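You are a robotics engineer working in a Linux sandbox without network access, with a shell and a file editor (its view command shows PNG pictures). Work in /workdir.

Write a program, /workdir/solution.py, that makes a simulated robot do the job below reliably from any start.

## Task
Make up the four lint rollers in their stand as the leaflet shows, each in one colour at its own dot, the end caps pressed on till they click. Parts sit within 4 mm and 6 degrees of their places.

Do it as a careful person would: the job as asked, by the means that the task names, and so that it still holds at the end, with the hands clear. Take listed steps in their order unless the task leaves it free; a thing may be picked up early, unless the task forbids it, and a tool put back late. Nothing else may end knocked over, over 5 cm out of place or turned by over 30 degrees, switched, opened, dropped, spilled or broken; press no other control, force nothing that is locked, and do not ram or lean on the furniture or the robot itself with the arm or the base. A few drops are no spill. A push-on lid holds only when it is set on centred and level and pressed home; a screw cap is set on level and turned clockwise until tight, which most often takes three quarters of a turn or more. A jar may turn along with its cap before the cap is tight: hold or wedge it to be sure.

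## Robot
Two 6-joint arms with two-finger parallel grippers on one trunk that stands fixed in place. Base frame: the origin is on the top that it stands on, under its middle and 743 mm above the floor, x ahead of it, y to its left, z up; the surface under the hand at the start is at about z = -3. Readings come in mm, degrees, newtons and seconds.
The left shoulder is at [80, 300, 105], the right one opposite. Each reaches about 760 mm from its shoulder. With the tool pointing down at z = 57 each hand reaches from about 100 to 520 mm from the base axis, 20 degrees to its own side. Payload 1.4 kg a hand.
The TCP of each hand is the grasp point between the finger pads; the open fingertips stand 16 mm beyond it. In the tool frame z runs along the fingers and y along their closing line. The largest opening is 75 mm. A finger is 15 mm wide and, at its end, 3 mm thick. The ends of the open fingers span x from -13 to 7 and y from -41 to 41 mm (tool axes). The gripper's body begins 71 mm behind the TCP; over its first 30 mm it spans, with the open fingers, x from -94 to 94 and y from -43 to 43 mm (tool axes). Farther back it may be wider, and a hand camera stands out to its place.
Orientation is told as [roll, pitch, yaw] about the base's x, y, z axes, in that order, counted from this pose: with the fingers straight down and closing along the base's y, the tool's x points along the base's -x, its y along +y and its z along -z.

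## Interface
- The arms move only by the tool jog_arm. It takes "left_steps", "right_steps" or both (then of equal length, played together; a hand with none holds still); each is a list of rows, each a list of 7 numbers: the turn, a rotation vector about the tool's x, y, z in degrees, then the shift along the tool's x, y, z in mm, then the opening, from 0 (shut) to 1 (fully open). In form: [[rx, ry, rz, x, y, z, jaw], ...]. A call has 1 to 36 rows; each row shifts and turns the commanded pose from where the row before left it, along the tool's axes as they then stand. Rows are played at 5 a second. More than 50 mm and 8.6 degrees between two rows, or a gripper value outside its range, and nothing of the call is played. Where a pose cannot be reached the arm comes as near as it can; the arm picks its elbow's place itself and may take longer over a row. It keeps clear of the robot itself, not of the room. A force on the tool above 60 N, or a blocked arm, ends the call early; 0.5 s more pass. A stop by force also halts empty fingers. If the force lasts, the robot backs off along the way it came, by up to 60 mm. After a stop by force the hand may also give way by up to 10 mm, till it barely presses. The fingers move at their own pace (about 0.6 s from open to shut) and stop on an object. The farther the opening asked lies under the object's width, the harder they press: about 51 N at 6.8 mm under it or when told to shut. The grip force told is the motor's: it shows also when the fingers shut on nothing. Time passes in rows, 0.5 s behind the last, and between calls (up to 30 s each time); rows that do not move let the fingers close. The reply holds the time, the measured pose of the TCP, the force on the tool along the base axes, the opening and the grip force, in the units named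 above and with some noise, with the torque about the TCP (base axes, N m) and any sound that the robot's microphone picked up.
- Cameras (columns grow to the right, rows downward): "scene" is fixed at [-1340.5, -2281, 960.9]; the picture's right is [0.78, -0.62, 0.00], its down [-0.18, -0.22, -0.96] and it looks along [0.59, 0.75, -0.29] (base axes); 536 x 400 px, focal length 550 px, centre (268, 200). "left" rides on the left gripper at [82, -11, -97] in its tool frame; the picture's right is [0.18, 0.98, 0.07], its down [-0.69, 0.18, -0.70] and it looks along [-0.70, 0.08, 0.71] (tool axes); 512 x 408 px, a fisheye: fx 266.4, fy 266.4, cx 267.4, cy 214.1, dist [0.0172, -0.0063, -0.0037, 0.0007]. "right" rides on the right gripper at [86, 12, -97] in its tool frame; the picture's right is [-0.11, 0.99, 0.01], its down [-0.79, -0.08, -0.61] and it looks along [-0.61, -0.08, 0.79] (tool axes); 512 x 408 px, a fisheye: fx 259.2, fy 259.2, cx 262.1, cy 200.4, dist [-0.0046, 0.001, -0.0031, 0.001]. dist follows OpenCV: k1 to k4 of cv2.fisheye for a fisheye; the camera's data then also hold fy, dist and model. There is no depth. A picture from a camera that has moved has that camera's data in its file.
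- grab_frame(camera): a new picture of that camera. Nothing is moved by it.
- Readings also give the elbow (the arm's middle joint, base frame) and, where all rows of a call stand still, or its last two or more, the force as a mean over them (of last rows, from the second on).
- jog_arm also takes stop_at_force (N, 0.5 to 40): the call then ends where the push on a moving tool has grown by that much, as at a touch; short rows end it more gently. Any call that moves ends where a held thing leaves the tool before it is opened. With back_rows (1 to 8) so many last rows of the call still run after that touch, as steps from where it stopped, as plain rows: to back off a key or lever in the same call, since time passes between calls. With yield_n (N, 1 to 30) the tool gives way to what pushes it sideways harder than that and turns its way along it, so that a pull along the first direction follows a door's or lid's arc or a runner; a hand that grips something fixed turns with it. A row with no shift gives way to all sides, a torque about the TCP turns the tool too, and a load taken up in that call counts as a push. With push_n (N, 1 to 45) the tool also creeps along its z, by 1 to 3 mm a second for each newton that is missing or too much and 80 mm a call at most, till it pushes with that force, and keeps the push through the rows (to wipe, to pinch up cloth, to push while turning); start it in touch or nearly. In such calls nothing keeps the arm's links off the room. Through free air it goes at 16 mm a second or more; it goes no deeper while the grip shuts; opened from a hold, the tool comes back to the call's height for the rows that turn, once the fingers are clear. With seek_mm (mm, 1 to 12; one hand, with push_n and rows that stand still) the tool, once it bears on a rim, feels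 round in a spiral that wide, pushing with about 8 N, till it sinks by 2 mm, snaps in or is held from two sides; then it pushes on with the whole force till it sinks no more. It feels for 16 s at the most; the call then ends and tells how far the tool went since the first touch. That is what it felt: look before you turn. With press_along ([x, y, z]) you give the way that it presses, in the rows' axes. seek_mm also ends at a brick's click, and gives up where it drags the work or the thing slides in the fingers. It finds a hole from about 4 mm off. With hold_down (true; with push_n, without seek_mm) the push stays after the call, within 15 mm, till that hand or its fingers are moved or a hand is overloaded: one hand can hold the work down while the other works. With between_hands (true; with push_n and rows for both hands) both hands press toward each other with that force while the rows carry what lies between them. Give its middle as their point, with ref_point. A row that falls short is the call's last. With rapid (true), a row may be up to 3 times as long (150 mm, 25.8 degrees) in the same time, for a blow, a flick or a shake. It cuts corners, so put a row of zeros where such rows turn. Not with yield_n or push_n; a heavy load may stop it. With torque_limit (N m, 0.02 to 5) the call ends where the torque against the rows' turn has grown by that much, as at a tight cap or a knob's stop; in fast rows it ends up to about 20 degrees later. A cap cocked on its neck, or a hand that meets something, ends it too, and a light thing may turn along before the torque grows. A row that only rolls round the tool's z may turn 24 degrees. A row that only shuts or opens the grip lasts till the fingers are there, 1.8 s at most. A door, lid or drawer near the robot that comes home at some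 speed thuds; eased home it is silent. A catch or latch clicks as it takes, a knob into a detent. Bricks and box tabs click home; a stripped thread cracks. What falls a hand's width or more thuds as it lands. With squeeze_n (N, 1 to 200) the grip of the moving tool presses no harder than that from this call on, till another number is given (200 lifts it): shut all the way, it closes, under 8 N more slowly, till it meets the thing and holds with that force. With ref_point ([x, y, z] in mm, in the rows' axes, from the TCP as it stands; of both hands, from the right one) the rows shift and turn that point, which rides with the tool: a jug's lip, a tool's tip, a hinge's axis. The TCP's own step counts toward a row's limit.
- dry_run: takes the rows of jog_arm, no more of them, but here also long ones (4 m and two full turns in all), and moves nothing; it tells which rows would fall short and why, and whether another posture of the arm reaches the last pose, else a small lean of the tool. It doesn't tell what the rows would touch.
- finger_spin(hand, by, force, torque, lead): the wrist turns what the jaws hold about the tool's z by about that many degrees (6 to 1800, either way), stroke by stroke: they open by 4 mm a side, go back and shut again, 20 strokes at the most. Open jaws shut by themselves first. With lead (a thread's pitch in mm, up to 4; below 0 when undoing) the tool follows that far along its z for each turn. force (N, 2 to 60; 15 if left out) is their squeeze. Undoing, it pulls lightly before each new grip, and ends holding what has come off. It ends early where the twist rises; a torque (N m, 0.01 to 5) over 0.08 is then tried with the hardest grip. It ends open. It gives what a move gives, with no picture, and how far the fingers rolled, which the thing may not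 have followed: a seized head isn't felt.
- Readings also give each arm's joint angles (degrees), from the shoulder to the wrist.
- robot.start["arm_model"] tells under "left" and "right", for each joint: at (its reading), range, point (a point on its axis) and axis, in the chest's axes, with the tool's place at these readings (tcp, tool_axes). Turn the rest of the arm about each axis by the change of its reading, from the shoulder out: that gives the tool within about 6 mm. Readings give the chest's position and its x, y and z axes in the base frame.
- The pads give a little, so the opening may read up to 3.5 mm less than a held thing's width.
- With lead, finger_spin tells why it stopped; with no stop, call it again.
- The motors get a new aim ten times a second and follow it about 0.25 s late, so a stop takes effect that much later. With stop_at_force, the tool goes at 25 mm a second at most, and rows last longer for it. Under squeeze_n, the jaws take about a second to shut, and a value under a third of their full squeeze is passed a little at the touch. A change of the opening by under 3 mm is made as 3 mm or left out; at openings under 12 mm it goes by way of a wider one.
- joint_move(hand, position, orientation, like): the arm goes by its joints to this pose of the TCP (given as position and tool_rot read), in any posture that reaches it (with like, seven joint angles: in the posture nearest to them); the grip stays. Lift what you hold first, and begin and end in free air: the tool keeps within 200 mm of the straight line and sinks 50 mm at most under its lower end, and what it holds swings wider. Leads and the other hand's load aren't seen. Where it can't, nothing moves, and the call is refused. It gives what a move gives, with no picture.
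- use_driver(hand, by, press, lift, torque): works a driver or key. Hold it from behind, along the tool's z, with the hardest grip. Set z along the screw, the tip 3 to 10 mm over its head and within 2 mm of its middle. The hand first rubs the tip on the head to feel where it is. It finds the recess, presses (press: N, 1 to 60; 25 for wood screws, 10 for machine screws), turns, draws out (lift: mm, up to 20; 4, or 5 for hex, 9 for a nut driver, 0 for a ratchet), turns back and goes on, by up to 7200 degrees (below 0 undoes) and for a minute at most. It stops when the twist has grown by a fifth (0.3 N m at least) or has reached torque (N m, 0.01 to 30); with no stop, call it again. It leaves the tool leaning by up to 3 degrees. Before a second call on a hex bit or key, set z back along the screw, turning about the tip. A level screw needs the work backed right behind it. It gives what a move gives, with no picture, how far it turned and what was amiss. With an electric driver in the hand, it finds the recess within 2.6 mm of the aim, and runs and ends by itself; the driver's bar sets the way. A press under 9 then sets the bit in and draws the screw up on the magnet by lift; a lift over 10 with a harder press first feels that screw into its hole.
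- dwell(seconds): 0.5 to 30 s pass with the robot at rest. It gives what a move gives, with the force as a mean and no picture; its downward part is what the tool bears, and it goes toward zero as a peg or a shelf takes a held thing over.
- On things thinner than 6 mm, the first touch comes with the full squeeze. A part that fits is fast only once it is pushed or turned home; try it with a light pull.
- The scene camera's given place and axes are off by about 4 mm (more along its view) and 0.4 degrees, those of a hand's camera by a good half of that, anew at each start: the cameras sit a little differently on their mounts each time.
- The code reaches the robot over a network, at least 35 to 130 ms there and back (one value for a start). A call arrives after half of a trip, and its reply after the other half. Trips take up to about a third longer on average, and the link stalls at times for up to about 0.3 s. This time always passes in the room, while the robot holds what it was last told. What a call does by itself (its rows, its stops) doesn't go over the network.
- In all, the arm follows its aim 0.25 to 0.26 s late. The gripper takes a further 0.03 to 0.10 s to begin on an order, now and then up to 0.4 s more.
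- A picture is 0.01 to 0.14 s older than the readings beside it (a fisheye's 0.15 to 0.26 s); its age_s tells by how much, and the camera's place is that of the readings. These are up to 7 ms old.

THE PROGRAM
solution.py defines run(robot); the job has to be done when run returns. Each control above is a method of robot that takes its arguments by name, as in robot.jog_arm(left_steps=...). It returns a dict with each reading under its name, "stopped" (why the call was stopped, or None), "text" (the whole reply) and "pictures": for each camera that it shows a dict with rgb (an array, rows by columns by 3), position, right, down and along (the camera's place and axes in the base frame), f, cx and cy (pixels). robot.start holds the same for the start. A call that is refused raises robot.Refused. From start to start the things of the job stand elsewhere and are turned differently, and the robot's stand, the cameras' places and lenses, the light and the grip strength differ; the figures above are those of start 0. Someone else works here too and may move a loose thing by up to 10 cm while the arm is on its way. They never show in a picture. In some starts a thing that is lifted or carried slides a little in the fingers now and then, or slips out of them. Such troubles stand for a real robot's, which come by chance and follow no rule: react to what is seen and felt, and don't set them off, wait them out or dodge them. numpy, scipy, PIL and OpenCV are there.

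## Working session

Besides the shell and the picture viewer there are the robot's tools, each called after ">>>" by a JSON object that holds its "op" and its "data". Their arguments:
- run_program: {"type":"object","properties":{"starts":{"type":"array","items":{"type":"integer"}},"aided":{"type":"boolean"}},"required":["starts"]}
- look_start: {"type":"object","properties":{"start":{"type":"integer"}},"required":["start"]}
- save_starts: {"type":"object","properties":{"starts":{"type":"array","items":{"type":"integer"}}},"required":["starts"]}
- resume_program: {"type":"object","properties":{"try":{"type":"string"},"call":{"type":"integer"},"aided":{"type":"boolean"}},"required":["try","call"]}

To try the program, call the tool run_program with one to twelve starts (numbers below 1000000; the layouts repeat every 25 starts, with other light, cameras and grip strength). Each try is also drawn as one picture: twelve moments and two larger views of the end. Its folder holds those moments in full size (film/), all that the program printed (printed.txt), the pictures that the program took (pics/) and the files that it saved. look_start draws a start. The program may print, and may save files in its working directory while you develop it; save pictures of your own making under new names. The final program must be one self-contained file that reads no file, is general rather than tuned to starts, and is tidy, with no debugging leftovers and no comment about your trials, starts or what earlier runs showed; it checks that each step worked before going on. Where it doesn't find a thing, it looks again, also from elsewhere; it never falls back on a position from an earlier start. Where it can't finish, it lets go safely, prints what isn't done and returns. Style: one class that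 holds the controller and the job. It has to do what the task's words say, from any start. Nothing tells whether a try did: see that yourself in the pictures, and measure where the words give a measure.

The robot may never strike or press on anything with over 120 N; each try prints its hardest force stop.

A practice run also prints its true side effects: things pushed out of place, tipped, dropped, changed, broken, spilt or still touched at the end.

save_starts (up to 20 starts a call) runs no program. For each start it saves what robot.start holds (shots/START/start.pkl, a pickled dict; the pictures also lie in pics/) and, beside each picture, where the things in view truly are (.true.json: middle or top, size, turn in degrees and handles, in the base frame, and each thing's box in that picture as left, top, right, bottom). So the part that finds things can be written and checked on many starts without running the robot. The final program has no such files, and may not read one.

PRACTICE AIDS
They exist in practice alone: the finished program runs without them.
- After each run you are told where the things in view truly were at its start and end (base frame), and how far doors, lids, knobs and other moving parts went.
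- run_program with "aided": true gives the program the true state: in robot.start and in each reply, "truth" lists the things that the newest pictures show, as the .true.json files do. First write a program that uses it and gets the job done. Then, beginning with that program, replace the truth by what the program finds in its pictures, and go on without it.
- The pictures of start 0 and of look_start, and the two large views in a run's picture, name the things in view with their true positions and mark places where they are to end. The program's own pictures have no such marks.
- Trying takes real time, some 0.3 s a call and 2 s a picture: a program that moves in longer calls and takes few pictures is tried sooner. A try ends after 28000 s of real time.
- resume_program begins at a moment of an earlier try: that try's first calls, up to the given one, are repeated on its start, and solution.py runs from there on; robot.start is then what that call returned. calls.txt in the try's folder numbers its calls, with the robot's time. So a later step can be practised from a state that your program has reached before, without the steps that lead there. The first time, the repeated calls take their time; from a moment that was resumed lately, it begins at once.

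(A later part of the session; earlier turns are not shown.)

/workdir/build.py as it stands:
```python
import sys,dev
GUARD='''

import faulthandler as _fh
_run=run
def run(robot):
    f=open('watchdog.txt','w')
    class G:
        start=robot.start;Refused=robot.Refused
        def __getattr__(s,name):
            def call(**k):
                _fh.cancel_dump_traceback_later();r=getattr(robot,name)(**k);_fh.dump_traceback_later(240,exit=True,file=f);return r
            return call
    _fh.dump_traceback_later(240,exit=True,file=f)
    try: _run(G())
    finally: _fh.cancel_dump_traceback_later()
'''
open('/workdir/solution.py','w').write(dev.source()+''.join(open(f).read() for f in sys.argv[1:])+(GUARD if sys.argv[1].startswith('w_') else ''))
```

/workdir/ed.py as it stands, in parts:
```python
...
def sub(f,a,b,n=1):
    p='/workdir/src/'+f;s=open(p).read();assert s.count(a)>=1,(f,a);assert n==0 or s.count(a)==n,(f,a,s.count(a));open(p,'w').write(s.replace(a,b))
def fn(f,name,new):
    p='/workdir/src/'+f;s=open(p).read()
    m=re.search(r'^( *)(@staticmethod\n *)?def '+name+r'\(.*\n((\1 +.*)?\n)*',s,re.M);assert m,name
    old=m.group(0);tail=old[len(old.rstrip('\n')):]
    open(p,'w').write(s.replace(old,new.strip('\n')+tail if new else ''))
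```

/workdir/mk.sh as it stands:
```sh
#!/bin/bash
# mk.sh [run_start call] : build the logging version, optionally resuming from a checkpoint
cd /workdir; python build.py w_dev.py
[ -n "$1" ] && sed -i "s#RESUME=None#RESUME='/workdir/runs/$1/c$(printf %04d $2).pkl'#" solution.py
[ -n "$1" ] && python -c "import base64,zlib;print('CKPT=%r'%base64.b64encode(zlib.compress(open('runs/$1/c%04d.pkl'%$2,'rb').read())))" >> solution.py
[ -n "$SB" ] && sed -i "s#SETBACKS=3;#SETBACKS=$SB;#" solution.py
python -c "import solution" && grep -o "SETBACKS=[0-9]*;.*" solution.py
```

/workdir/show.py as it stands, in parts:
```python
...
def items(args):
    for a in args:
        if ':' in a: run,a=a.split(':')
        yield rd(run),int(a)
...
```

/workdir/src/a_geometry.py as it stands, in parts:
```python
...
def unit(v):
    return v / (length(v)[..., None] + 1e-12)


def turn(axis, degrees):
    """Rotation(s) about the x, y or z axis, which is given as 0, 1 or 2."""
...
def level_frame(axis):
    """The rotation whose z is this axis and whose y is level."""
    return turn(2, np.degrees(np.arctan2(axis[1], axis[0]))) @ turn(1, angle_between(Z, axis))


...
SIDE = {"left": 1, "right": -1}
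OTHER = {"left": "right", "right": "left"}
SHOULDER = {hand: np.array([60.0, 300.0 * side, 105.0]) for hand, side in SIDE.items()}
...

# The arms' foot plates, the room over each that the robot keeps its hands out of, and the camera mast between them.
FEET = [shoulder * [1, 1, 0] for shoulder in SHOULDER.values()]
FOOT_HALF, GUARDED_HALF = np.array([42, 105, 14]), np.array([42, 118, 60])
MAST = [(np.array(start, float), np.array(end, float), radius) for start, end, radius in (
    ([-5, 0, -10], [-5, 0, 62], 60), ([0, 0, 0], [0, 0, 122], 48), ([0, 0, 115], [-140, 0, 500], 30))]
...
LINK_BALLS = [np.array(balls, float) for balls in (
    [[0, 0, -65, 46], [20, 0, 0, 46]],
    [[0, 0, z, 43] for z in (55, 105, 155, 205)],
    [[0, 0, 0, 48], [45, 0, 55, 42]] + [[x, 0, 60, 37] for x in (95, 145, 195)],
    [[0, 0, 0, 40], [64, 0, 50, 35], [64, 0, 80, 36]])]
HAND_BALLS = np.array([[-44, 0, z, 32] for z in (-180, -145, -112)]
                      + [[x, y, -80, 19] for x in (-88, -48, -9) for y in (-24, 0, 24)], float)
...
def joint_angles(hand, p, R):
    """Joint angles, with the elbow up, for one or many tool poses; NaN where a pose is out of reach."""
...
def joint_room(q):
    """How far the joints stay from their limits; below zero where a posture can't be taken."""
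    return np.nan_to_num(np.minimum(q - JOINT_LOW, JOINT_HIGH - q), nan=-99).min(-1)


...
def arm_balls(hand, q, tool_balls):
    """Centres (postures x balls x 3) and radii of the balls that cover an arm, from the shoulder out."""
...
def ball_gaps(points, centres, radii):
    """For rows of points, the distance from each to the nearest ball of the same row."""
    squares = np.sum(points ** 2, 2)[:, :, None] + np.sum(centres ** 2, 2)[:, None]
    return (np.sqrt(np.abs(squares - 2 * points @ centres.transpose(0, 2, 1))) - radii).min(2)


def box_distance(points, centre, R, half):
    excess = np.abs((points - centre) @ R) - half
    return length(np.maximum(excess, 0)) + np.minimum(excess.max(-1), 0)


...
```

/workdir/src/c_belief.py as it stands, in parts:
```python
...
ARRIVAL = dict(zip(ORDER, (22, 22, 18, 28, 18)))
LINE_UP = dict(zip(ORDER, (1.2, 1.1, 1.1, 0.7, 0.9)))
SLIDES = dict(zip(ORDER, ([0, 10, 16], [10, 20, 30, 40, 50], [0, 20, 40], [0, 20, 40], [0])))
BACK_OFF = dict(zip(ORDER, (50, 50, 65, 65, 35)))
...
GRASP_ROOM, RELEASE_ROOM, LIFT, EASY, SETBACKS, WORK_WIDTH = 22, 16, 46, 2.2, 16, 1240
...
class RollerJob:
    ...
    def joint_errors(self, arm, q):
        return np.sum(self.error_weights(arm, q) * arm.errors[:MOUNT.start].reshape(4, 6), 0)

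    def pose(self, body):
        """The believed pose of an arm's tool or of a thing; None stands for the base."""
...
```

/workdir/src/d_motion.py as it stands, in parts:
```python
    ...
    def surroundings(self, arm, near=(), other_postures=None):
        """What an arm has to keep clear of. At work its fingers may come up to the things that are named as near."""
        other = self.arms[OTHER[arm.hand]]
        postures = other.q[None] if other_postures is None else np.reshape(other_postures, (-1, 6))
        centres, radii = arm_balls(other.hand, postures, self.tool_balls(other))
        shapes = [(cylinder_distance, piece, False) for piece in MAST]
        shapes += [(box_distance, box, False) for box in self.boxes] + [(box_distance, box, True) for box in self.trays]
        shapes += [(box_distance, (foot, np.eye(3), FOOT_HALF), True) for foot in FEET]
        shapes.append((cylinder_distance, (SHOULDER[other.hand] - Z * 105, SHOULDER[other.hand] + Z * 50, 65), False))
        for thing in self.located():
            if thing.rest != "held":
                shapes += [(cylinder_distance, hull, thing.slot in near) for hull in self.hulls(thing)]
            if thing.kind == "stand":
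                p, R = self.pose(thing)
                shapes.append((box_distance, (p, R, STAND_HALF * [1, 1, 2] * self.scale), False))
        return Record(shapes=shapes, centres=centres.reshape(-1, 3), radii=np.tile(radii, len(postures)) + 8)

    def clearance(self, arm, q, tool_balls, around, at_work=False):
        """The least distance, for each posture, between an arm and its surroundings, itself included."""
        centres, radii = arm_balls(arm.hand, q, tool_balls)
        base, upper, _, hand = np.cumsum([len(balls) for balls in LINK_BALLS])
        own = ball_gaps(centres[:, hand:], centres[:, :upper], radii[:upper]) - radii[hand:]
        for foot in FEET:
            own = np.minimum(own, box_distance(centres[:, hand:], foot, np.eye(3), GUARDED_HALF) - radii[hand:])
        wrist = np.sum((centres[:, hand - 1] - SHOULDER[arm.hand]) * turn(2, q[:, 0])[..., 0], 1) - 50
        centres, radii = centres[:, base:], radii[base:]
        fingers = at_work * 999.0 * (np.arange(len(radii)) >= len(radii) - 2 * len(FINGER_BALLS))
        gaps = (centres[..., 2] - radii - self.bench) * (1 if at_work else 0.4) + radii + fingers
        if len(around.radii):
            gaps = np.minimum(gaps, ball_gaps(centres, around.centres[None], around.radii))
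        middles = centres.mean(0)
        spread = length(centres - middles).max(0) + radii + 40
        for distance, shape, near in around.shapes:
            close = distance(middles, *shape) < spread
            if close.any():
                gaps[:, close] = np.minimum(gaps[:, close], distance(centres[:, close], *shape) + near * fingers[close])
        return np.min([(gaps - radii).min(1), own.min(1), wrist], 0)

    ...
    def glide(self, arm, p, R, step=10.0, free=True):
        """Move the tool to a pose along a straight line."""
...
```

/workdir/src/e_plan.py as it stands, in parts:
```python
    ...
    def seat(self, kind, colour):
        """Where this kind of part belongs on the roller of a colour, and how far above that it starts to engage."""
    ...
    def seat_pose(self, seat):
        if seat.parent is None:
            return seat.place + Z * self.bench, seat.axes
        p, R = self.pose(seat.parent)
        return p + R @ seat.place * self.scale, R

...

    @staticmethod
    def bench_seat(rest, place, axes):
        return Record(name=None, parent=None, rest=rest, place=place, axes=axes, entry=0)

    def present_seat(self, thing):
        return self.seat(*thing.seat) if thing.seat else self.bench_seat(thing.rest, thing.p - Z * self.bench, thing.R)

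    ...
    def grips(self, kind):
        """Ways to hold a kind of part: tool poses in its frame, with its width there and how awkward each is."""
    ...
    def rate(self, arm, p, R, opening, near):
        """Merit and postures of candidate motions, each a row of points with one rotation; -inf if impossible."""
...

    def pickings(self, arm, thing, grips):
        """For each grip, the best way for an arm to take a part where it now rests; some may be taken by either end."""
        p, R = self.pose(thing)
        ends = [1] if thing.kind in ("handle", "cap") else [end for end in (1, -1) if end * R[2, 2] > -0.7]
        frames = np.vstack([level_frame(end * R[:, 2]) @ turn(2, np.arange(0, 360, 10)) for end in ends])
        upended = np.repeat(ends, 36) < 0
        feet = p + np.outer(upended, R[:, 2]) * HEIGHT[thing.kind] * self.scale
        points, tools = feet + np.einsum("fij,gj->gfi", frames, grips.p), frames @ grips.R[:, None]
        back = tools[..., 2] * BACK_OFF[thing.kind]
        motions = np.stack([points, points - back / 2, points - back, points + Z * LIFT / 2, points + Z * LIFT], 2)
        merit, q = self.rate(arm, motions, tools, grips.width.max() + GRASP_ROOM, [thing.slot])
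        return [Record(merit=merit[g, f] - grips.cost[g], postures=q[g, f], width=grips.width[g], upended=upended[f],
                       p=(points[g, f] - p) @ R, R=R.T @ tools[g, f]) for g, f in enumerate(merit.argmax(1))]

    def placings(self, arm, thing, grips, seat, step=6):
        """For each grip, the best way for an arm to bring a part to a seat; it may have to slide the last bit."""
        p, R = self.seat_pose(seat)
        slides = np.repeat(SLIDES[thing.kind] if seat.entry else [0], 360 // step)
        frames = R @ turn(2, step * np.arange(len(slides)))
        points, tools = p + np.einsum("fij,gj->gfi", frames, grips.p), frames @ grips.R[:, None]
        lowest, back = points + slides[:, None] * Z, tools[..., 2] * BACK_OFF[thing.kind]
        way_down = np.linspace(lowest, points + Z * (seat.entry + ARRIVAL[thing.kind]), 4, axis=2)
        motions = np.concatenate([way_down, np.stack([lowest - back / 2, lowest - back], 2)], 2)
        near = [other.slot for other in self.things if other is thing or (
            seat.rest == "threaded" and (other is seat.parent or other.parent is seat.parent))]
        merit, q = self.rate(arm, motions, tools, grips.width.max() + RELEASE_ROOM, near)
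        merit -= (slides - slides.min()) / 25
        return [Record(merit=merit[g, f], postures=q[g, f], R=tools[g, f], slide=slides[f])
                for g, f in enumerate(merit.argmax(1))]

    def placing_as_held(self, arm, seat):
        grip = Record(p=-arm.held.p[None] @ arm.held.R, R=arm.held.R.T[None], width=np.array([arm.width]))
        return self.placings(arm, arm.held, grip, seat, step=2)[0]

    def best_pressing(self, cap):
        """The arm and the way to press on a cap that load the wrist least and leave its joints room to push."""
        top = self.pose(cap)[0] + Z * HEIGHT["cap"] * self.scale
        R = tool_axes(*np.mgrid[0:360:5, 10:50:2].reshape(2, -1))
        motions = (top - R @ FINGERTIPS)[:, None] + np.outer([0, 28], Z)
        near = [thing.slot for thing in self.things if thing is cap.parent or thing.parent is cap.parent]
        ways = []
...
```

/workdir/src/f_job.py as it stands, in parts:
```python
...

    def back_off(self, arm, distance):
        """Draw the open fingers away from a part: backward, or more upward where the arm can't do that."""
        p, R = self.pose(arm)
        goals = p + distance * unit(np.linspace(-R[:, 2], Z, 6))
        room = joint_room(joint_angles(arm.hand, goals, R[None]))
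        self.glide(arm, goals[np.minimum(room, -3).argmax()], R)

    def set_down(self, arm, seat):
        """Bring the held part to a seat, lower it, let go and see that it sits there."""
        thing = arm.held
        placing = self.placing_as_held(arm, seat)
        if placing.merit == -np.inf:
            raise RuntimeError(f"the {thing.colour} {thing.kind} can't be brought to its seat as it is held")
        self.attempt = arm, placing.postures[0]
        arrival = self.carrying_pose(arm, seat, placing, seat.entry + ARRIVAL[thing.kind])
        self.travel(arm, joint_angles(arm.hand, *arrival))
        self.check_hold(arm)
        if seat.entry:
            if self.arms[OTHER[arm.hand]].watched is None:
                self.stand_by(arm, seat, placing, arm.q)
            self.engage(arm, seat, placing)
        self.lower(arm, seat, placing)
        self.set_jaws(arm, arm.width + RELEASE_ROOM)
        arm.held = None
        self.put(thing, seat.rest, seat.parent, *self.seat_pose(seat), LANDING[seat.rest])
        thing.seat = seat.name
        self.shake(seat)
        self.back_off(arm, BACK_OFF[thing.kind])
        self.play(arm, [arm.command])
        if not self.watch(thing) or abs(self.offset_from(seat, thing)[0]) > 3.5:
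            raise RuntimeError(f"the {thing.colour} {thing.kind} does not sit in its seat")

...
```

```bash
cd /workdir && cat > e1.py <<'EOF'
from ed import *
fn('a_geometry.py','level_frame','''
def frames_about(axis, toward, step):
    """Rotations whose z is the axis, this many degrees apart; the first one's x leans toward a direction."""
    across = unit(np.cross(axis, toward))
    return np.column_stack([np.cross(across, axis), across, axis]) @ turn(2, np.arange(0, 360, step))
''')
sub('a_geometry.py','''# The arms' foot plates, the room over each that the robot keeps its hands out of, and the camera mast between them.
FEET = [shoulder * [1, 1, 0] for shoulder in SHOULDER.values()]
FOOT_HALF, GUARDED_HALF = np.array([42, 105, 14]), np.array([42, 118, 60])
''','''# The arms' foot plates, the balls over both that the robot keeps each hand out of, and the camera mast between them.
FOOT, FOOT_HALF = {hand: shoulder * [1, 1, 0] for hand, shoulder in SHOULDER.items()}, np.array([38, 102, 14])
GUARDED = {hand: np.array([[*FOOT[foot] + [0, y, z], radius]
                           for foot, half, z, radius in ((hand, 72, 32, 44), (OTHER[hand], 79, 18, 49))
                           for y in np.linspace(-half, half, 7)]) for hand in SIDE}
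''')
sub('d_motion.py','for foot in FEET]','for foot in FOOT.values()]')
sub('d_motion.py','''        base, upper, _, hand = np.cumsum([len(balls) for balls in LINK_BALLS])
        own = ball_gaps(centres[:, hand:], centres[:, :upper], radii[:upper]) - radii[hand:]
        for foot in FEET:
            own = np.minimum(own, box_distance(centres[:, hand:], foot, np.eye(3), GUARDED_HALF) - radii[hand:])
''','''        base, _, _, hand = LINK_ENDS
        own = body_gap(arm.hand, centres, radii)
        if (own < 25).any():
            as_read = q[own < 25] - self.joint_errors(arm, q[own.argmin()])
            own[own < 25] = np.minimum(own[own < 25] + 4, body_gap(arm.hand, *arm_balls(arm.hand, as_read, tool_balls)))
''')
sub('d_motion.py','own.min(1), wrist]','own, wrist]')
sub('d_motion.py','(SHOULDER[other.hand] - Z * 105, SHOULDER','(FOOT[other.hand], SHOULDER')
sub('a_geometry.py','HAND_BALLS = np.array(','LINK_ENDS = np.cumsum([len(balls) for balls in LINK_BALLS])\nHAND_BALLS = np.array(')
sub('a_geometry.py','def box_distance(','''def body_gap(hand, centres, radii):
    """How far the hand stays from its own upper arm and from the arms' feet, for rows of an arm's balls."""
    _, upper, _, wrist = LINK_ENDS
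    gaps = np.minimum(ball_gaps(centres[:, wrist:], centres[:, :upper], radii[:upper]),
                      ball_gaps(centres[:, wrist:], GUARDED[hand][None, :, :3], GUARDED[hand][:, 3]))
    return (gaps - radii[wrist:]).min(1)


def box_distance(''')
sub('e_plan.py','''    def pickings(self''','''    @staticmethod
    def approaches(arm, p, axis, step):
        """Frames round a part's axis; the first has a level y, for an upright part across the arm's line of reach."""
        return frames_about(axis, p - FOOT[arm.hand] - Z * p[2] if abs(axis[2]) > 0.99 else -Z, step)

    def pickings(self''')
sub('e_plan.py','level_frame(end * R[:, 2]) @ turn(2, np.arange(0, 360, 10)) for','self.approaches(arm, p, end * R[:, 2], 10) for')
fn('e_plan.py','placings','''
    def placings(self, arm, thing, grips, seat, step=6):
        """For each grip, the best way for an arm to bring a part to a seat and to leave it, backward or upward.

        Where the hand can't go all the way down, the part slides the last bit by itself.
        """
        p, R = self.seat_pose(seat)
        frames = self.approaches(arm, p, R[:, 2], step)
        points, tools = p + np.einsum("fij,gj->gfi", frames, grips.p), frames @ grips.R[:, None]
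        near = [other.slot for other in self.things if other is thing or (
            seat.rest == "threaded" and (other is seat.parent or other.parent is seat.parent))]
        slides, best = SLIDES[thing.kind] if seat.entry else [0], [Record(merit=-np.inf)] * len(points)
        for upward, slide in product((False, True), slides):
            cost = (slide - slides[0]) / 25 + 0.8 * upward
            if max(placing.merit for placing in best) + cost > 3.3:
                continue
            lowest, away = points + Z * slide, (Z if upward else -tools[..., 2]) * BACK_OFF[thing.kind]
            way_down = np.linspace(lowest, points + Z * (seat.entry + ARRIVAL[thing.kind]), 4, axis=2)
            motions = np.concatenate([way_down, np.stack([lowest + away / 2, lowest + away], 2)], 2)
            merit, q = self.rate(arm, motions, tools, grips.width.max() + RELEASE_ROOM, near)
            for g, f in enumerate(merit.argmax(1)):
                if merit[g, f] - cost > best[g].merit:
                    best[g] = Record(merit=merit[g, f] - cost, postures=q[g, f], R=tools[g, f], slide=slide,
                                     upward=upward)
        return best
''')
fn('e_plan.py','placing_as_held','''
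    def placing_as_held(self, arm, seat):
        axis = arm.held.R[:, 2]
        R = frames_about(axis, np.cross(Y, axis), 360)[0]
        grip = Record(p=-arm.held.p[None] @ R, R=R.T[None], width=np.array([arm.width]))
        return self.placings(arm, arm.held, grip, seat, step=2)[0]
''')
fn('f_job.py','back_off','''
    def back_off(self, arm, distance, upward):
        """Draw the open fingers away from a part: upward, or as nearly backward as the arm can."""
        p, R = self.pose(arm)
        goals = p + distance * unit(np.linspace(Z if upward else -R[:, 2], Z, 6))
        room = joint_room(joint_angles(arm.hand, goals, R[None]))
        self.glide(arm, goals[np.minimum(room, -3).argmax()], R)
''')
sub('f_job.py','self.back_off(arm, BACK_OFF[thing.kind])','self.back_off(arm, BACK_OFF[thing.kind], placing.upward)')
sub('c_belief.py','[10, 20, 30, 40, 50], [0, 20, 40], [0, 20, 40], [0]','[10, 20, 30, 40, 50, 65, 80], [0, 20, 40, 60], [0, 20, 40, 60], [0]')
EOF
python e1.py; export OMP_NUM_THREADS=1; (timeout 560 python fake.py 9 0 38 16 19 18 34 > tmp/f1.txt & timeout 560 python fake.py 6 25 15 1 10 17 59 > tmp/f2.txt; wait; cat tmp/f1.txt tmp/f2.txt)
```

```text
9 39s 698 3209 | *r2.1 r4.3 r3.2 r3.3 r2.5 | l3.0 l3.3 *r-0.1 r2.7 *l2.1 r3.1 | r4.2 r4.1 r3.4 l3.6 | l3.7 r4.0 l4.1 l4.4 | r4.4 l4.5 r4.5 l4.6
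0 56s 706 3368 | *r2.4 *r1.9 l3.1 l4.5 r4.0 r2.9 | r2.2 l2.6 r2.9 r0.7 | l2.7 r3.7 l4.1 r3.9 | l2.9 l3.7 l4.2 l4.5 | l4.3 l4.6 l4.6 *l2.7 r3.7
38 44s 615 3026 | *r2.3 l4.1 r3.3 r3.7 r3.1 | r2.9 l3.2 r3.4 l3.7 | r4.2 r4.0 r4.3 l4.3 | r3.8 l3.3 l4.3 l4.3 | r3.9 l4.6 l4.6 FAIL neither arm can bring the red cap to its place @next_move
16 57s 724 3417 | *r1.8 *r2.1 l4.2 l4.1 r2.3 r2.3 | r2.5 r3.4 r3.5 *l2.2 l3.2 | l4.2 r4.0 r4.2 l3.6 | l4.1 l4.1 l3.2 l4.5 | l4.3 r4.4 r4.6 l4.6
19 60s 743 3632 | *r2.1 *r2.7 l4.1 l4.1 r3.0 r3.5 | r2.3 l3.0 l3.5 *l2.4 r3.4 | r3.0 l3.8 l4.2 l4.3 | r3.0 l3.7 l4.2 l4.1 | r3.6 l4.6 l4.6 *l3.1 r4.1
18 43s 707 3345 | *r2.4 *r2.1 l3.7 l4.0 r3.9 r2.7 | r2.4 r2.8 r3.1 l3.6 | l3.1 l3.9 r4.2 r3.7 | l3.4 l4.0 l4.2 l3.7 | l2.8 l4.5 l4.6 r4.6
34 64s 769 3630 | *r1.9 *r2.0 r3.5 r3.5 *r2.0 r3.9 r2.5 | l3.3 *r0.3 r3.2 *l1.6 l3.4 *l2.7 r3.7 | l4.1 l4.2 r4.3 l4.5 | l4.1 r4.0 l4.2 l4.5 | l3.7 l4.6 l4.6 l4.6
6 39s 364 1696 | *r2.2 *r2.0 l3.3 l3.9 *r2.1 l3.6 r2.8 | r2.8 r2.8 *l-3.3 l1.4 r-2.3 FAIL a pose is out of the right arm's reach @carry_out,set_down,engage,glide
25 49s 682 3187 | *r2.4 l4.0 r3.0 r3.3 r2.3 | r2.5 r2.7 r3.1 r1.5 | l3.0 r3.7 l4.1 r3.9 | l3.1 l3.9 l4.2 l4.3 | r3.9 l4.5 r4.6 *l2.9 r3.9
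15 42s 737 3520 | *r1.8 *r1.7 l3.9 l4.2 *r2.0 r4.2 r3.3 | r2.9 l3.0 l3.2 r3.3 | r3.6 l3.7 l3.7 l4.3 | l3.8 r3.9 l4.0 l4.3 | r4.0 r4.3 l4.4 l4.4
1 45s 697 3354 | *r2.4 l4.1 r3.3 r3.6 r3.1 | r3.1 l3.2 r3.3 l3.5 | l4.1 l4.1 r4.0 r3.8 | l4.2 l4.2 r4.3 l4.5 | l4.2 l4.5 l4.6 *l2.6 l4.6
10 52s 716 3362 | *r-0.5 l4.6 r3.4 r3.5 r3.5 | l2.6 r2.7 *l2.2 l3.2 *r2.1 r3.1 | r4.2 r4.2 r4.1 l4.5 | l3.8 l4.0 r4.2 l4.4 | r4.3 l4.4 r4.3 l4.5
17 38s 680 3232 | r3.6 r3.6 r3.4 r3.9 | l2.7 r2.7 r2.9 l3.0 | l4.2 l4.2 l4.0 *l3.0 l4.4 | l4.1 l4.1 r3.9 l4.1 | l4.1 r4.4 l4.4 l4.6
59 47s 725 3410 | *r2.2 *r1.9 r3.6 r3.9 r3.0 r3.2 | l2.4 l2.9 *r0.1 r2.8 *l2.1 l3.2 | r4.2 l4.2 r4.2 l4.5 | l3.9 r4.1 l4.3 l4.5 | r4.3 l4.4 l4.5 l4.6
```

```bash
cd /workdir && SB=6 ./mk.sh
```

```text
SETBACKS=6;RESUME=None
```

>>> {"op": "run_program", "data": {"starts": [5,7,8,9,10,11,12,13]}}

```text
start 5: the program ran to its end; ended at 1310 s after 1057 calls; force stops 0; side effects: none; picture: runs/026_start5/film.png
truly, at the start (base frame, mm): roller stand middle [260.0, -114.0, 15.0], turned -90.0 degrees; orange roller handle middle [274.0, -436.0, 20.0], turned -98.0 degrees; orange guard ring middle [355.0, -211.0, 1.0], turned 30.0 degrees; roller core middle [306.0, 292.0, 43.0], turned 123.0 degrees; sticky refill middle [584.0, 199.0, 43.0], turned -175.0 degrees; blue roller handle middle [288.0, -340.0, 20.0], turned -98.0 degrees; blue guard ring middle [377.0, -58.0, 1.0], turned -132.0 degrees; roller core middle [439.0, 339.0, 43.0], turned -80.0 degrees; sticky refill middle [385.0, 239.0, 43.0], turned 39.0 degrees; green roller handle middle [267.0, -487.0, 20.0], turned -98.0 degrees; green guard ring middle [485.0, 255.0, 1.0], turned 164.0 degrees; roller core middle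 [133.0, 2.0, 43.0], turned -151.0 degrees; sticky refill middle [445.0, 132.0, 43.0], turned -17.0 degrees; red roller handle middle [281.0, -388.0, 20.0], turned -98.0 degrees; red guard ring middle [381.0, -140.0, 1.0], turned -87.0 degrees; roller core middle [196.0, 123.0, 43.0], turned -22.0 degrees
truly, at the end (base frame, mm): roller stand middle [262.0, -114.0, 15.0], turned -90.0 degrees; orange roller handle middle [270.0, -2.0, 105.0], turned -69.0 degrees; orange guard ring middle [271.0, -3.0, 97.0], turned 84.0 degrees; sticky refill middle [271.0, -3.0, 149.0], turned 139.0 degrees; blue roller handle middle [270.0, -77.0, 105.0], turned -66.0 degrees; blue guard ring middle [270.0, -76.0, 97.0], turned -141.0 degrees; sticky refill middle [270.0, -77.0, 149.0], turned -18.0 degrees; green roller handle middle [269.0, -151.0, 105.0], turned -84.0 degrees; green guard ring middle [270.0, -151.0, 97.0], turned 16.0 degrees; sticky refill middle [268.0, -224.0, 149.0], turned -35.0 degrees; red roller handle middle [268.0, -225.0, 105.0], turned -44.0 degrees; red guard ring middle [268.0, -226.0, 97.0], turned -148.0 degrees; sticky refill middle [269.0, -152.0, 149.0], turned -139.0 degrees; orange end cap middle [270.0, -2.0, 205.0], turned 78.0 degrees; blue end cap middle [270.0, -77.0, 205.0], turned -175.0 degrees; green end cap middle [269.0, -151.0, 205.0], turned 115.0 degrees
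All four rollers are made up.

start 7: the program ran to its end; ended at 1363 s after 1062 calls; force stops 0; side effects: none; picture: runs/026_start7/film.png
truly, at the start (base frame, mm): roller stand middle [199.0, -76.0, 12.0], turned 124.0 degrees; orange roller handle middle [396.0, -379.0, 16.0], turned -80.0 degrees; orange guard ring middle [388.0, -200.0, -2.0], turned -70.0 degrees; roller core middle [156.0, 161.0, 39.0], turned -86.0 degrees; sticky refill middle [368.0, 47.0, 39.0], turned 53.0 degrees; blue roller handle middle [380.0, -285.0, 16.0], turned -80.0 degrees; blue guard ring middle [376.0, -50.0, -2.0], turned -101.0 degrees; roller core middle [274.0, 285.0, 39.0], turned -37.0 degrees; sticky refill middle [593.0, 188.0, 39.0], turned 165.0 degrees; green roller handle middle [404.0, -425.0, 16.0], turned -80.0 degrees; green guard ring middle [304.0, 158.0, -2.0], turned -30.0 degrees; roller core middle [141.0, 230.0, 39.0], turned 4.0 degrees; sticky refill middle [476.0, 193.0, 39.0], turned -65.0 degrees; red roller handle middle [388.0, -332.0, 16.0], turned -80.0 degrees; red guard ring middle [394.0, -132.0, -2.0], turned 65.0 degrees; roller core middle [514.0, 277.0, 39.0], turned 66.0 degrees
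truly, at the end (base frame, mm): roller stand middle [199.0, -76.0, 12.0], turned 124.0 degrees; orange roller handle middle [253.0, -170.0, 100.0], turned -4.0 degrees; orange guard ring middle [253.0, -171.0, 91.0], turned -78.0 degrees; sticky refill middle [214.0, -110.0, 142.0], turned 52.0 degrees; blue roller handle middle [213.0, -111.0, 100.0], turned -58.0 degrees; blue guard ring middle [213.0, -111.0, 91.0], turned -130.0 degrees; sticky refill middle [133.0, 8.0, 142.0], turned 122.0 degrees; green roller handle middle [173.0, -51.0, 100.0], turned -47.0 degrees; green guard ring middle [172.0, -51.0, 91.0], turned -41.0 degrees; sticky refill middle [173.0, -51.0, 142.0], turned -123.0 degrees; red roller handle middle [133.0, 9.0, 100.0], turned -27.0 degrees; red guard ring middle [133.0, 10.0, 91.0], turned 45.0 degrees; sticky refill middle [253.0, -170.0, 142.0], turned -39.0 degrees; orange end cap middle [253.0, -170.0, 196.0], turned 68.0 degrees; blue end cap middle [213.0, -111.0, 196.0], turned 167.0 degrees; green end cap middle [173.0, -51.0, 196.0], turned 161.0 degrees
Setback: the orange ring is not where it was
All four rollers are made up.

start 8: the program ran to its end; ended at 1616 s after 1297 calls; force stops 0; side effects: none; picture: runs/026_start8/film.png
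truly, at the start (base frame, mm): roller stand middle [279.0, -134.0, 17.0], turned -95.0 degrees; orange roller handle middle [282.0, -474.0, 21.0], turned -91.0 degrees; orange guard ring middle [359.0, -248.0, 1.0], turned -123.0 degrees; roller core middle [461.0, 64.0, 46.0], turned 95.0 degrees; blue roller handle middle [284.0, -368.0, 21.0], turned -91.0 degrees; blue guard ring middle [229.0, 112.0, 1.0], turned -37.0 degrees; roller core middle [446.0, 131.0, 46.0], turned 73.0 degrees; sticky refill middle [547.0, 202.0, 47.0], turned 74.0 degrees; green roller handle middle [281.0, -525.0, 21.0], turned -91.0 degrees; green guard ring middle [348.0, 131.0, 1.0], turned 36.0 degrees; roller core middle [389.0, -86.0, 46.0], turned -37.0 degrees; sticky refill middle [546.0, 99.0, 47.0], turned -110.0 degrees; red roller handle middle [283.0, -422.0, 21.0], turned -91.0 degrees; red guard ring middle [399.0, -184.0, 1.0], turned -102.0 degrees; roller core middle [286.0, 207.0, 46.0], turned 15.0 degrees; sticky refill middle [625.0, 95.0, 47.0], turned -63.0 degrees
truly, at the end (base frame, mm): roller stand middle [279.0, -134.0, 17.0], turned -95.0 degrees; orange roller handle middle [298.0, -18.0, 113.0], turned -10.0 degrees; orange guard ring middle [298.0, -18.0, 103.0], turned -153.0 degrees; sticky refill middle [276.0, -251.0, 158.0], turned -136.0 degrees; blue roller handle middle [291.0, -95.0, 113.0], turned -26.0 degrees; blue guard ring middle [291.0, -95.0, 103.0], turned -92.0 degrees; sticky refill middle [291.0, -96.0, 158.0], turned 25.0 degrees; green roller handle middle [283.0, -174.0, 113.0], turned -35.0 degrees; green guard ring middle [283.0, -173.0, 103.0], turned 17.0 degrees; roller core middle [298.0, -17.0, 158.0], turned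 11.0 degrees; sticky refill middle [283.0, -173.0, 158.0], turned -92.0 degrees; red roller handle middle [275.0, -252.0, 113.0], turned -36.0 degrees; red guard ring middle [276.0, -251.0, 103.0], turned -149.0 degrees; roller core middle [291.0, -95.0, 158.0], turned -45.0 degrees; sticky refill middle [298.0, -17.0, 158.0], turned -92.0 degrees; orange end cap middle [298.0, -18.0, 218.0], turned 128.0 degrees
Setback: the grey core does not go on
All four rollers are made up.

start 9: the program ran to its end; ended at 843 s after 641 calls; force stops 0; side effects: none; picture: runs/026_start9/film.png
truly, at the start (base frame, mm): roller stand middle [277.0, -86.0, 19.0], turned -82.0 degrees; orange roller handle middle [400.0, -430.0, 24.0], turned -87.0 degrees; orange guard ring middle [172.0, -284.0, 5.0], turned 32.0 degrees; roller core middle [237.0, 144.0, 48.0], turned 156.0 degrees; sticky refill middle [357.0, 105.0, 48.0], turned 34.0 degrees; blue roller handle middle [394.0, -331.0, 24.0], turned -86.0 degrees; blue guard ring middle [510.0, 199.0, 5.0], turned 159.0 degrees; roller core middle [397.0, -122.0, 48.0], turned -157.0 degrees; sticky refill middle [656.0, 204.0, 48.0], turned -49.0 degrees; green roller handle middle [403.0, -481.0, 24.0], turned -86.0 degrees; green guard ring middle [54.0, 163.0, 5.0], turned -44.0 degrees; roller core middle [166.0, 54.0, 48.0], turned -93.0 degrees; sticky refill middle [445.0, 330.0, 48.0], turned -49.0 degrees; red roller handle middle [397.0, -380.0, 24.0], turned -87.0 degrees; red guard ring middle [383.0, 231.0, 5.0], turned -45.0 degrees; roller core middle [319.0, 150.0, 48.0], turned 95.0 degrees
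truly, at the end (base frame, mm): roller stand middle [277.0, -86.0, 19.0], turned -82.0 degrees; orange roller handle middle [270.0, 27.0, 111.0], turned -73.0 degrees; orange guard ring middle [269.0, 27.0, 102.0], turned 177.0 degrees; roller core middle [237.0, 144.0, 48.0], turned 156.0 degrees; sticky refill middle [357.0, 105.0, 48.0], turned 34.0 degrees; blue roller handle middle [280.0, -48.0, 111.0], turned -67.0 degrees; blue guard ring middle [279.0, -47.0, 102.0], turned 92.0 degrees; roller core middle [397.0, -122.0, 48.0], turned -157.0 degrees; sticky refill middle [656.0, 204.0, 48.0], turned -49.0 degrees; green roller handle middle [290.0, -122.0, 111.0], turned -101.0 degrees; green guard ring middle [54.0, 163.0, 5.0], turned -44.0 degrees; roller core middle [121.0, -97.0, 48.0], turned -119.0 degrees; sticky refill middle [445.0, 330.0, 48.0], turned -49.0 degrees; red roller handle middle [300.0, -196.0, 111.0], turned -64.0 degrees; red guard ring middle [299.0, -196.0, 102.0], turned -176.0 degrees; roller core middle [319.0, 150.0, 48.0], turned 95.0 degrees
Setback: the left arm was held up on its way
Setback: the hand does not get to the green ring
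Setback: neither arm can bring the green ring to its place
Setback: neither arm can bring the green ring to its place
Setback: neither arm can bring the green ring to its place
Setback: neither arm can bring the green ring to its place
Setback: neither arm can bring the green ring to its place
Stopped: neither arm can bring the green ring to its place
Not done: no ring at green; no core at red, orange, green, blue; no refill at red, orange, green, blue; no cap at red, orange, green, blue

start 10: the program ran to its end; ended at 1251 s after 971 calls; force stops 0; side effects: none; picture: runs/026_start10/film.png
truly, at the start (base frame, mm): roller stand middle [248.0, -102.0, 15.0], turned -91.0 degrees; orange roller handle middle [291.0, -426.0, 19.0], turned -84.0 degrees; orange guard ring middle [438.0, -146.0, 0.0], turned -70.0 degrees; roller core middle [342.0, 94.0, 44.0], turned 84.0 degrees; sticky refill middle [305.0, 210.0, 44.0], turned -175.0 degrees; blue roller handle middle [284.0, -324.0, 19.0], turned -84.0 degrees; blue guard ring middle [156.0, -198.0, 0.0], turned -170.0 degrees; roller core middle [217.0, 196.0, 44.0], turned 93.0 degrees; sticky refill middle [400.0, 183.0, 44.0], turned -111.0 degrees; green roller handle middle [285.0, -469.0, 19.0], turned -77.0 degrees; green guard ring middle [123.0, 5.0, 0.0], turned -148.0 degrees; roller core middle [470.0, 122.0, 44.0], turned -140.0 degrees; sticky refill middle [569.0, 122.0, 44.0], turned 125.0 degrees; red roller handle middle [285.0, -375.0, 19.0], turned -84.0 degrees; red guard ring middle [261.0, 123.0, 0.0], turned -36.0 degrees; roller core middle [392.0, 294.0, 44.0], turned -162.0 degrees
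truly, at the end (base frame, mm): roller stand middle [248.0, -102.0, 15.0], turned -91.0 degrees; orange roller handle middle [259.0, 13.0, 108.0], turned -56.0 degrees; orange guard ring middle [259.0, 13.0, 99.0], turned -75.0 degrees; sticky refill middle [254.0, -218.0, 153.0], turned 170.0 degrees; blue roller handle middle [257.0, -64.0, 108.0], turned -29.0 degrees; blue guard ring middle [257.0, -65.0, 99.0], turned -126.0 degrees; sticky refill middle [258.0, 12.0, 153.0], turned -149.0 degrees; green roller handle middle [255.0, -141.0, 108.0], turned -94.0 degrees; green guard ring middle [256.0, -141.0, 99.0], turned 130.0 degrees; sticky refill middle [257.0, -65.0, 153.0], turned 66.0 degrees; red roller handle middle [253.0, -218.0, 108.0], turned -99.0 degrees; red guard ring middle [254.0, -218.0, 99.0], turned -54.0 degrees; sticky refill middle [256.0, -141.0, 153.0], turned -44.0 degrees; orange end cap middle [259.0, 13.0, 211.0], turned 169.0 degrees; blue end cap middle [257.0, -64.0, 211.0], turned -9.0 degrees; green end cap middle [255.0, -141.0, 211.0], turned 99.0 degrees
All four rollers are made up.

start 11: the program ran to its end; ended at 1702 s after 1262 calls; force stops 0; side effects: none; picture: runs/026_start11/film.png
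truly, at the start (base frame, mm): roller stand middle [249.0, -116.0, 18.0], turned -96.0 degrees; orange roller handle middle [328.0, -454.0, 23.0], turned -89.0 degrees; orange guard ring middle [88.0, -65.0, 2.0], turned -153.0 degrees; roller core middle [338.0, 133.0, 49.0], turned 170.0 degrees; sticky refill middle [335.0, 322.0, 49.0], turned -72.0 degrees; blue roller handle middle [328.0, -343.0, 23.0], turned -90.0 degrees; blue guard ring middle [120.0, 40.0, 2.0], turned 176.0 degrees; roller core middle [356.0, 186.0, 49.0], turned -76.0 degrees; sticky refill middle [523.0, 253.0, 49.0], turned 3.0 degrees; green roller handle middle [329.0, -508.0, 23.0], turned -90.0 degrees; green guard ring middle [508.0, 84.0, 2.0], turned -84.0 degrees; roller core middle [278.0, 101.0, 49.0], turned 141.0 degrees; sticky refill middle [508.0, 160.0, 49.0], turned 135.0 degrees; red roller handle middle [328.0, -399.0, 23.0], turned -89.0 degrees; red guard ring middle [382.0, -183.0, 2.0], turned -66.0 degrees; roller core middle [190.0, 214.0, 49.0], turned 123.0 degrees
truly, at the end (base frame, mm): roller stand middle [249.0, -116.0, 18.0], turned -96.0 degrees; orange roller handle middle [270.0, 6.0, 118.0], turned -55.0 degrees; orange guard ring middle [270.0, 6.0, 108.0], turned 100.0 degrees; sticky refill middle [271.0, 5.0, 166.0], turned -112.0 degrees; blue roller handle middle [262.0, -75.0, 118.0], turned -73.0 degrees; blue guard ring middle [262.0, -76.0, 108.0], turned 118.0 degrees; sticky refill middle [254.0, -158.0, 166.0], turned -62.0 degrees; green roller handle middle [253.0, -157.0, 118.0], turned -93.0 degrees; green guard ring middle [254.0, -158.0, 108.0], turned -147.0 degrees; sticky refill middle [262.0, -76.0, 166.0], turned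 89.0 degrees; red roller handle middle [245.0, -239.0, 118.0], turned -103.0 degrees; red guard ring middle [245.0, -239.0, 108.0], turned 2.0 degrees; sticky refill middle [246.0, -239.0, 166.0], turned -74.0 degrees; orange end cap middle [270.0, 6.0, 228.0], turned -164.0 degrees; blue end cap middle [262.0, -75.0, 228.0], turned -124.0 degrees; green end cap middle [253.0, -157.0, 228.0], turned -88.0 degrees
Setback: the blue ring is not where it was
All four rollers are made up.

start 12: the program ran to its end; ended at 1387 s after 1126 calls; force stops 0; side effects: none; picture: runs/026_start12/film.png
truly, at the start (base frame, mm): roller stand middle [271.0, -114.0, 16.0], turned -91.0 degrees; orange roller handle middle [364.0, -428.0, 20.0], turned -97.0 degrees; orange guard ring middle [376.0, -228.0, 1.0], turned -88.0 degrees; sticky refill middle [439.0, 95.0, 45.0], turned 15.0 degrees; blue roller handle middle [377.0, -326.0, 20.0], turned -97.0 degrees; blue guard ring middle [127.0, 2.0, 1.0], turned 131.0 degrees; roller core middle [153.0, 169.0, 45.0], turned -80.0 degrees; sticky refill middle [415.0, 3.0, 45.0], turned -60.0 degrees; green roller handle middle [358.0, -477.0, 20.0], turned -97.0 degrees; green guard ring middle [456.0, -85.0, 1.0], turned 53.0 degrees; roller core middle [390.0, 200.0, 45.0], turned 73.0 degrees; sticky refill middle [476.0, 318.0, 45.0], turned 108.0 degrees; red roller handle middle [371.0, -375.0, 20.0], turned -97.0 degrees; red guard ring middle [273.0, 110.0, 1.0], turned 145.0 degrees; roller core middle [266.0, 259.0, 45.0], turned 3.0 degrees; sticky refill middle [529.0, 251.0, 45.0], turned 179.0 degrees
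truly, at the end (base frame, mm): roller stand middle [271.0, -114.0, 16.0], turned -91.0 degrees; orange roller handle middle [281.0, 2.0, 110.0], turned -8.0 degrees; orange guard ring middle [281.0, 2.0, 100.0], turned -52.0 degrees; sticky refill middle [281.0, 1.0, 155.0], turned -11.0 degrees; blue roller handle middle [280.0, -75.0, 110.0], turned -39.0 degrees; blue guard ring middle [280.0, -75.0, 100.0], turned 141.0 degrees; sticky refill middle [278.0, -228.0, 155.0], turned -97.0 degrees; green roller handle middle [279.0, -152.0, 110.0], turned -52.0 degrees; green guard ring middle [279.0, -152.0, 100.0], turned 22.0 degrees; sticky refill middle [280.0, -152.0, 155.0], turned 25.0 degrees; red roller handle middle [278.0, -229.0, 110.0], turned -16.0 degrees; red guard ring middle [279.0, -229.0, 100.0], turned 143.0 degrees; sticky refill middle [280.0, -76.0, 155.0], turned 115.0 degrees; orange end cap middle [281.0, 2.0, 213.0], turned 105.0 degrees; blue end cap middle [280.0, -75.0, 213.0], turned 147.0 degrees; green end cap middle [279.0, -152.0, 213.0], turned 142.0 degrees
Setback: the red handle is not where it was
All four rollers are made up.

start 13: the program ran to its end; ended at 1438 s after 1133 calls; force stops 0; side effects: none; picture: runs/026_start13/film.png
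truly, at the start (base frame, mm): roller stand middle [180.0, -80.0, 17.0], turned 118.0 degrees; orange roller handle middle [316.0, -437.0, 21.0], turned -88.0 degrees; orange guard ring middle [378.0, -234.0, 2.0], turned -72.0 degrees; roller core middle [427.0, 87.0, 46.0], turned 28.0 degrees; sticky refill middle [421.0, 272.0, 46.0], turned -23.0 degrees; blue roller handle middle [313.0, -336.0, 21.0], turned -88.0 degrees; blue guard ring middle [363.0, -88.0, 2.0], turned -87.0 degrees; roller core middle [315.0, 111.0, 46.0], turned 34.0 degrees; sticky refill middle [581.0, 206.0, 46.0], turned -179.0 degrees; green roller handle middle [318.0, -489.0, 21.0], turned -88.0 degrees; green guard ring middle [348.0, 22.0, 2.0], turned -53.0 degrees; roller core middle [251.0, 113.0, 46.0], turned 22.0 degrees; sticky refill middle [385.0, 199.0, 46.0], turned 175.0 degrees; red roller handle middle [314.0, -386.0, 21.0], turned -88.0 degrees; red guard ring middle [342.0, -159.0, 2.0], turned -110.0 degrees; roller core middle [259.0, 190.0, 46.0], turned -15.0 degrees
truly, at the end (base frame, mm): roller stand middle [180.0, -80.0, 17.0], turned 118.0 degrees; orange roller handle middle [227.0, -186.0, 111.0], turned -14.0 degrees; orange guard ring middle [227.0, -186.0, 102.0], turned -47.0 degrees; sticky refill middle [155.0, -48.0, 156.0], turned -93.0 degrees; blue roller handle middle [191.0, -118.0, 111.0], turned 5.0 degrees; blue guard ring middle [191.0, -118.0, 102.0], turned -92.0 degrees; sticky refill middle [192.0, -118.0, 156.0], turned 120.0 degrees; green roller handle middle [155.0, -49.0, 111.0], turned -58.0 degrees; green guard ring middle [156.0, -49.0, 102.0], turned -76.0 degrees; sticky refill middle [226.0, -185.0, 156.0],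 turned 169.0 degrees; red roller handle middle [120.0, 19.0, 111.0], turned -2.0 degrees; red guard ring middle [119.0, 19.0, 102.0], turned -131.0 degrees; sticky refill middle [119.0, 18.0, 156.0], turned -175.0 degrees; orange end cap middle [227.0, -186.0, 214.0], turned 93.0 degrees; blue end cap middle [191.0, -118.0, 214.0], turned 166.0 degrees; green end cap middle [155.0, -49.0, 214.0], turned 86.0 degrees
Setback: stopped in row 8 (right hand): the held thing left the tool; the commanded pose is now the measured one
Setback: the fingertips do not get to the orange cap
Setback: the left arm was held up on its way
Setback: the blue cap is not where it was
All four rollers are made up.
```

```bash
cd /workdir; cat > lg.sh <<'EOF'
#!/bin/bash
for d in /workdir/runs/$1_start*; do echo "== ${d##*/} $(grep -E 'SURVEY|END' $d/log.txt | cut -c1-100 | tr '\n' ' ') moves $(grep -c MOVE $d/log.txt) pushes $(awk '/PRESS/{n=0} / push /{n++} /snap|click/{printf "%d ",n+1}' $d/log.txt)"; grep -E 'SETB|!!|Error' $d/log.txt | grep -v 'heard: snap$' | sed "s/'carry_out', //g; s/; the commanded pose is now the measured one//; s/, approached as far as the arm can//" | cut -c1-170 | head -${2:-12}; done
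EOF
chmod +x lg.sh; ./lg.sh 026
```

```text
== 026_start10 82 SURVEY bench -7.0 scale 0.960 missing [] 971 END real=1814  moves 20 pushes 4 5 4 5 
== 026_start11 142 SURVEY bench -3.5 scale 1.021 missing [] 1262 END real=2457  moves 23 pushes 6 8 8 7 
557 SETBACK the blue ring is not where it was ['pick_up']
== 026_start12 82 SURVEY bench -7.7 scale 0.964 missing [] 1126 END real=2026  moves 22 pushes 7 7 7 8 
127 SETBACK the red handle is not where it was ['pick_up']
== 026_start13 78 SURVEY bench -1.9 scale 0.956 missing [] 1133 END real=2025  moves 24 pushes 5 4 3 4 
765   !! jog_arm stopped in row 8 (right hand): the held thing left the tool
766 SETBACK stopped in row 8 (right hand): the held thing left the tool ['pick_up', 'glide', 'glide', 'drive', 'drive', 'play', 'play']
869 SETBACK the fingertips do not get to the orange cap ['press_on', 'press_on']
872 SETBACK the left arm was held up on its way ['press_on', 'press_on', 'travel']
900 SETBACK the blue cap is not where it was ['pick_up']
== 026_start5 79 SURVEY bench -8.0 scale 0.923 missing [] 1057 END real=1890  moves 21 pushes 7 6 5 7 
== 026_start7 82 SURVEY bench -10.7 scale 0.897 missing [] 1062 END real=1977  moves 23 pushes 6 5 8 7 
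326 SETBACK the orange ring is not where it was ['pick_up']
615   !! jog_arm right hand out of reach: row 3 (row 3: the arm would meet the robot's body; short by 3.0 mm and 0.0 degrees)
617   !! jog_arm right hand out of reach: row 2 (row 2: the arm would meet the robot's body; short by 7.0 mm and 1.0 degrees)
== 026_start8 78 SURVEY bench -8.6 scale 0.982 missing [] 1297 END real=2304  moves 22 pushes 3 2 3 2 
755 SETBACK the grey core does not go on ['set_down', 'engage']
== 026_start9 119 SURVEY bench -2.5 scale 0.932 missing [] 641 END real=843  moves 14 pushes 
472 SETBACK the left arm was held up on its way ['stand_by', 'viewpoint', 'travel']
593   !! jog_arm right hand out of reach: row 3 (row 3: the arm would meet the robot's body; short by 8.0 mm and 1.0 degrees)
595   !! jog_arm right hand out of reach: row 1 (row 1: the arm would meet the robot's body; short by 7.0 mm and 1.0 degrees)
597   !! jog_arm right hand out of reach: row 2 (row 2: the arm would meet the robot's body; short by 6.0 mm and 0.0 degrees)
599   !! jog_arm right hand out of reach: row 1 (row 1: the arm would meet the robot's body; short by 9.0 mm and 1.0 degrees)
601   !! jog_arm right hand out of reach: row 1 (row 1: the arm would meet the robot's body; short by 8.0 mm and 1.0 degrees)
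603   !! jog_arm right hand out of reach: row 1 (row 1: the arm would meet the robot's body; short by 8.0 mm and 1.0 degrees)
605   !! jog_arm right hand out of reach: row 1 (row 1: the arm would meet the robot's body; short by 4.0 mm and 0.0 degrees)
607 SETBACK the hand does not get to the green ring ['pick_up']
```

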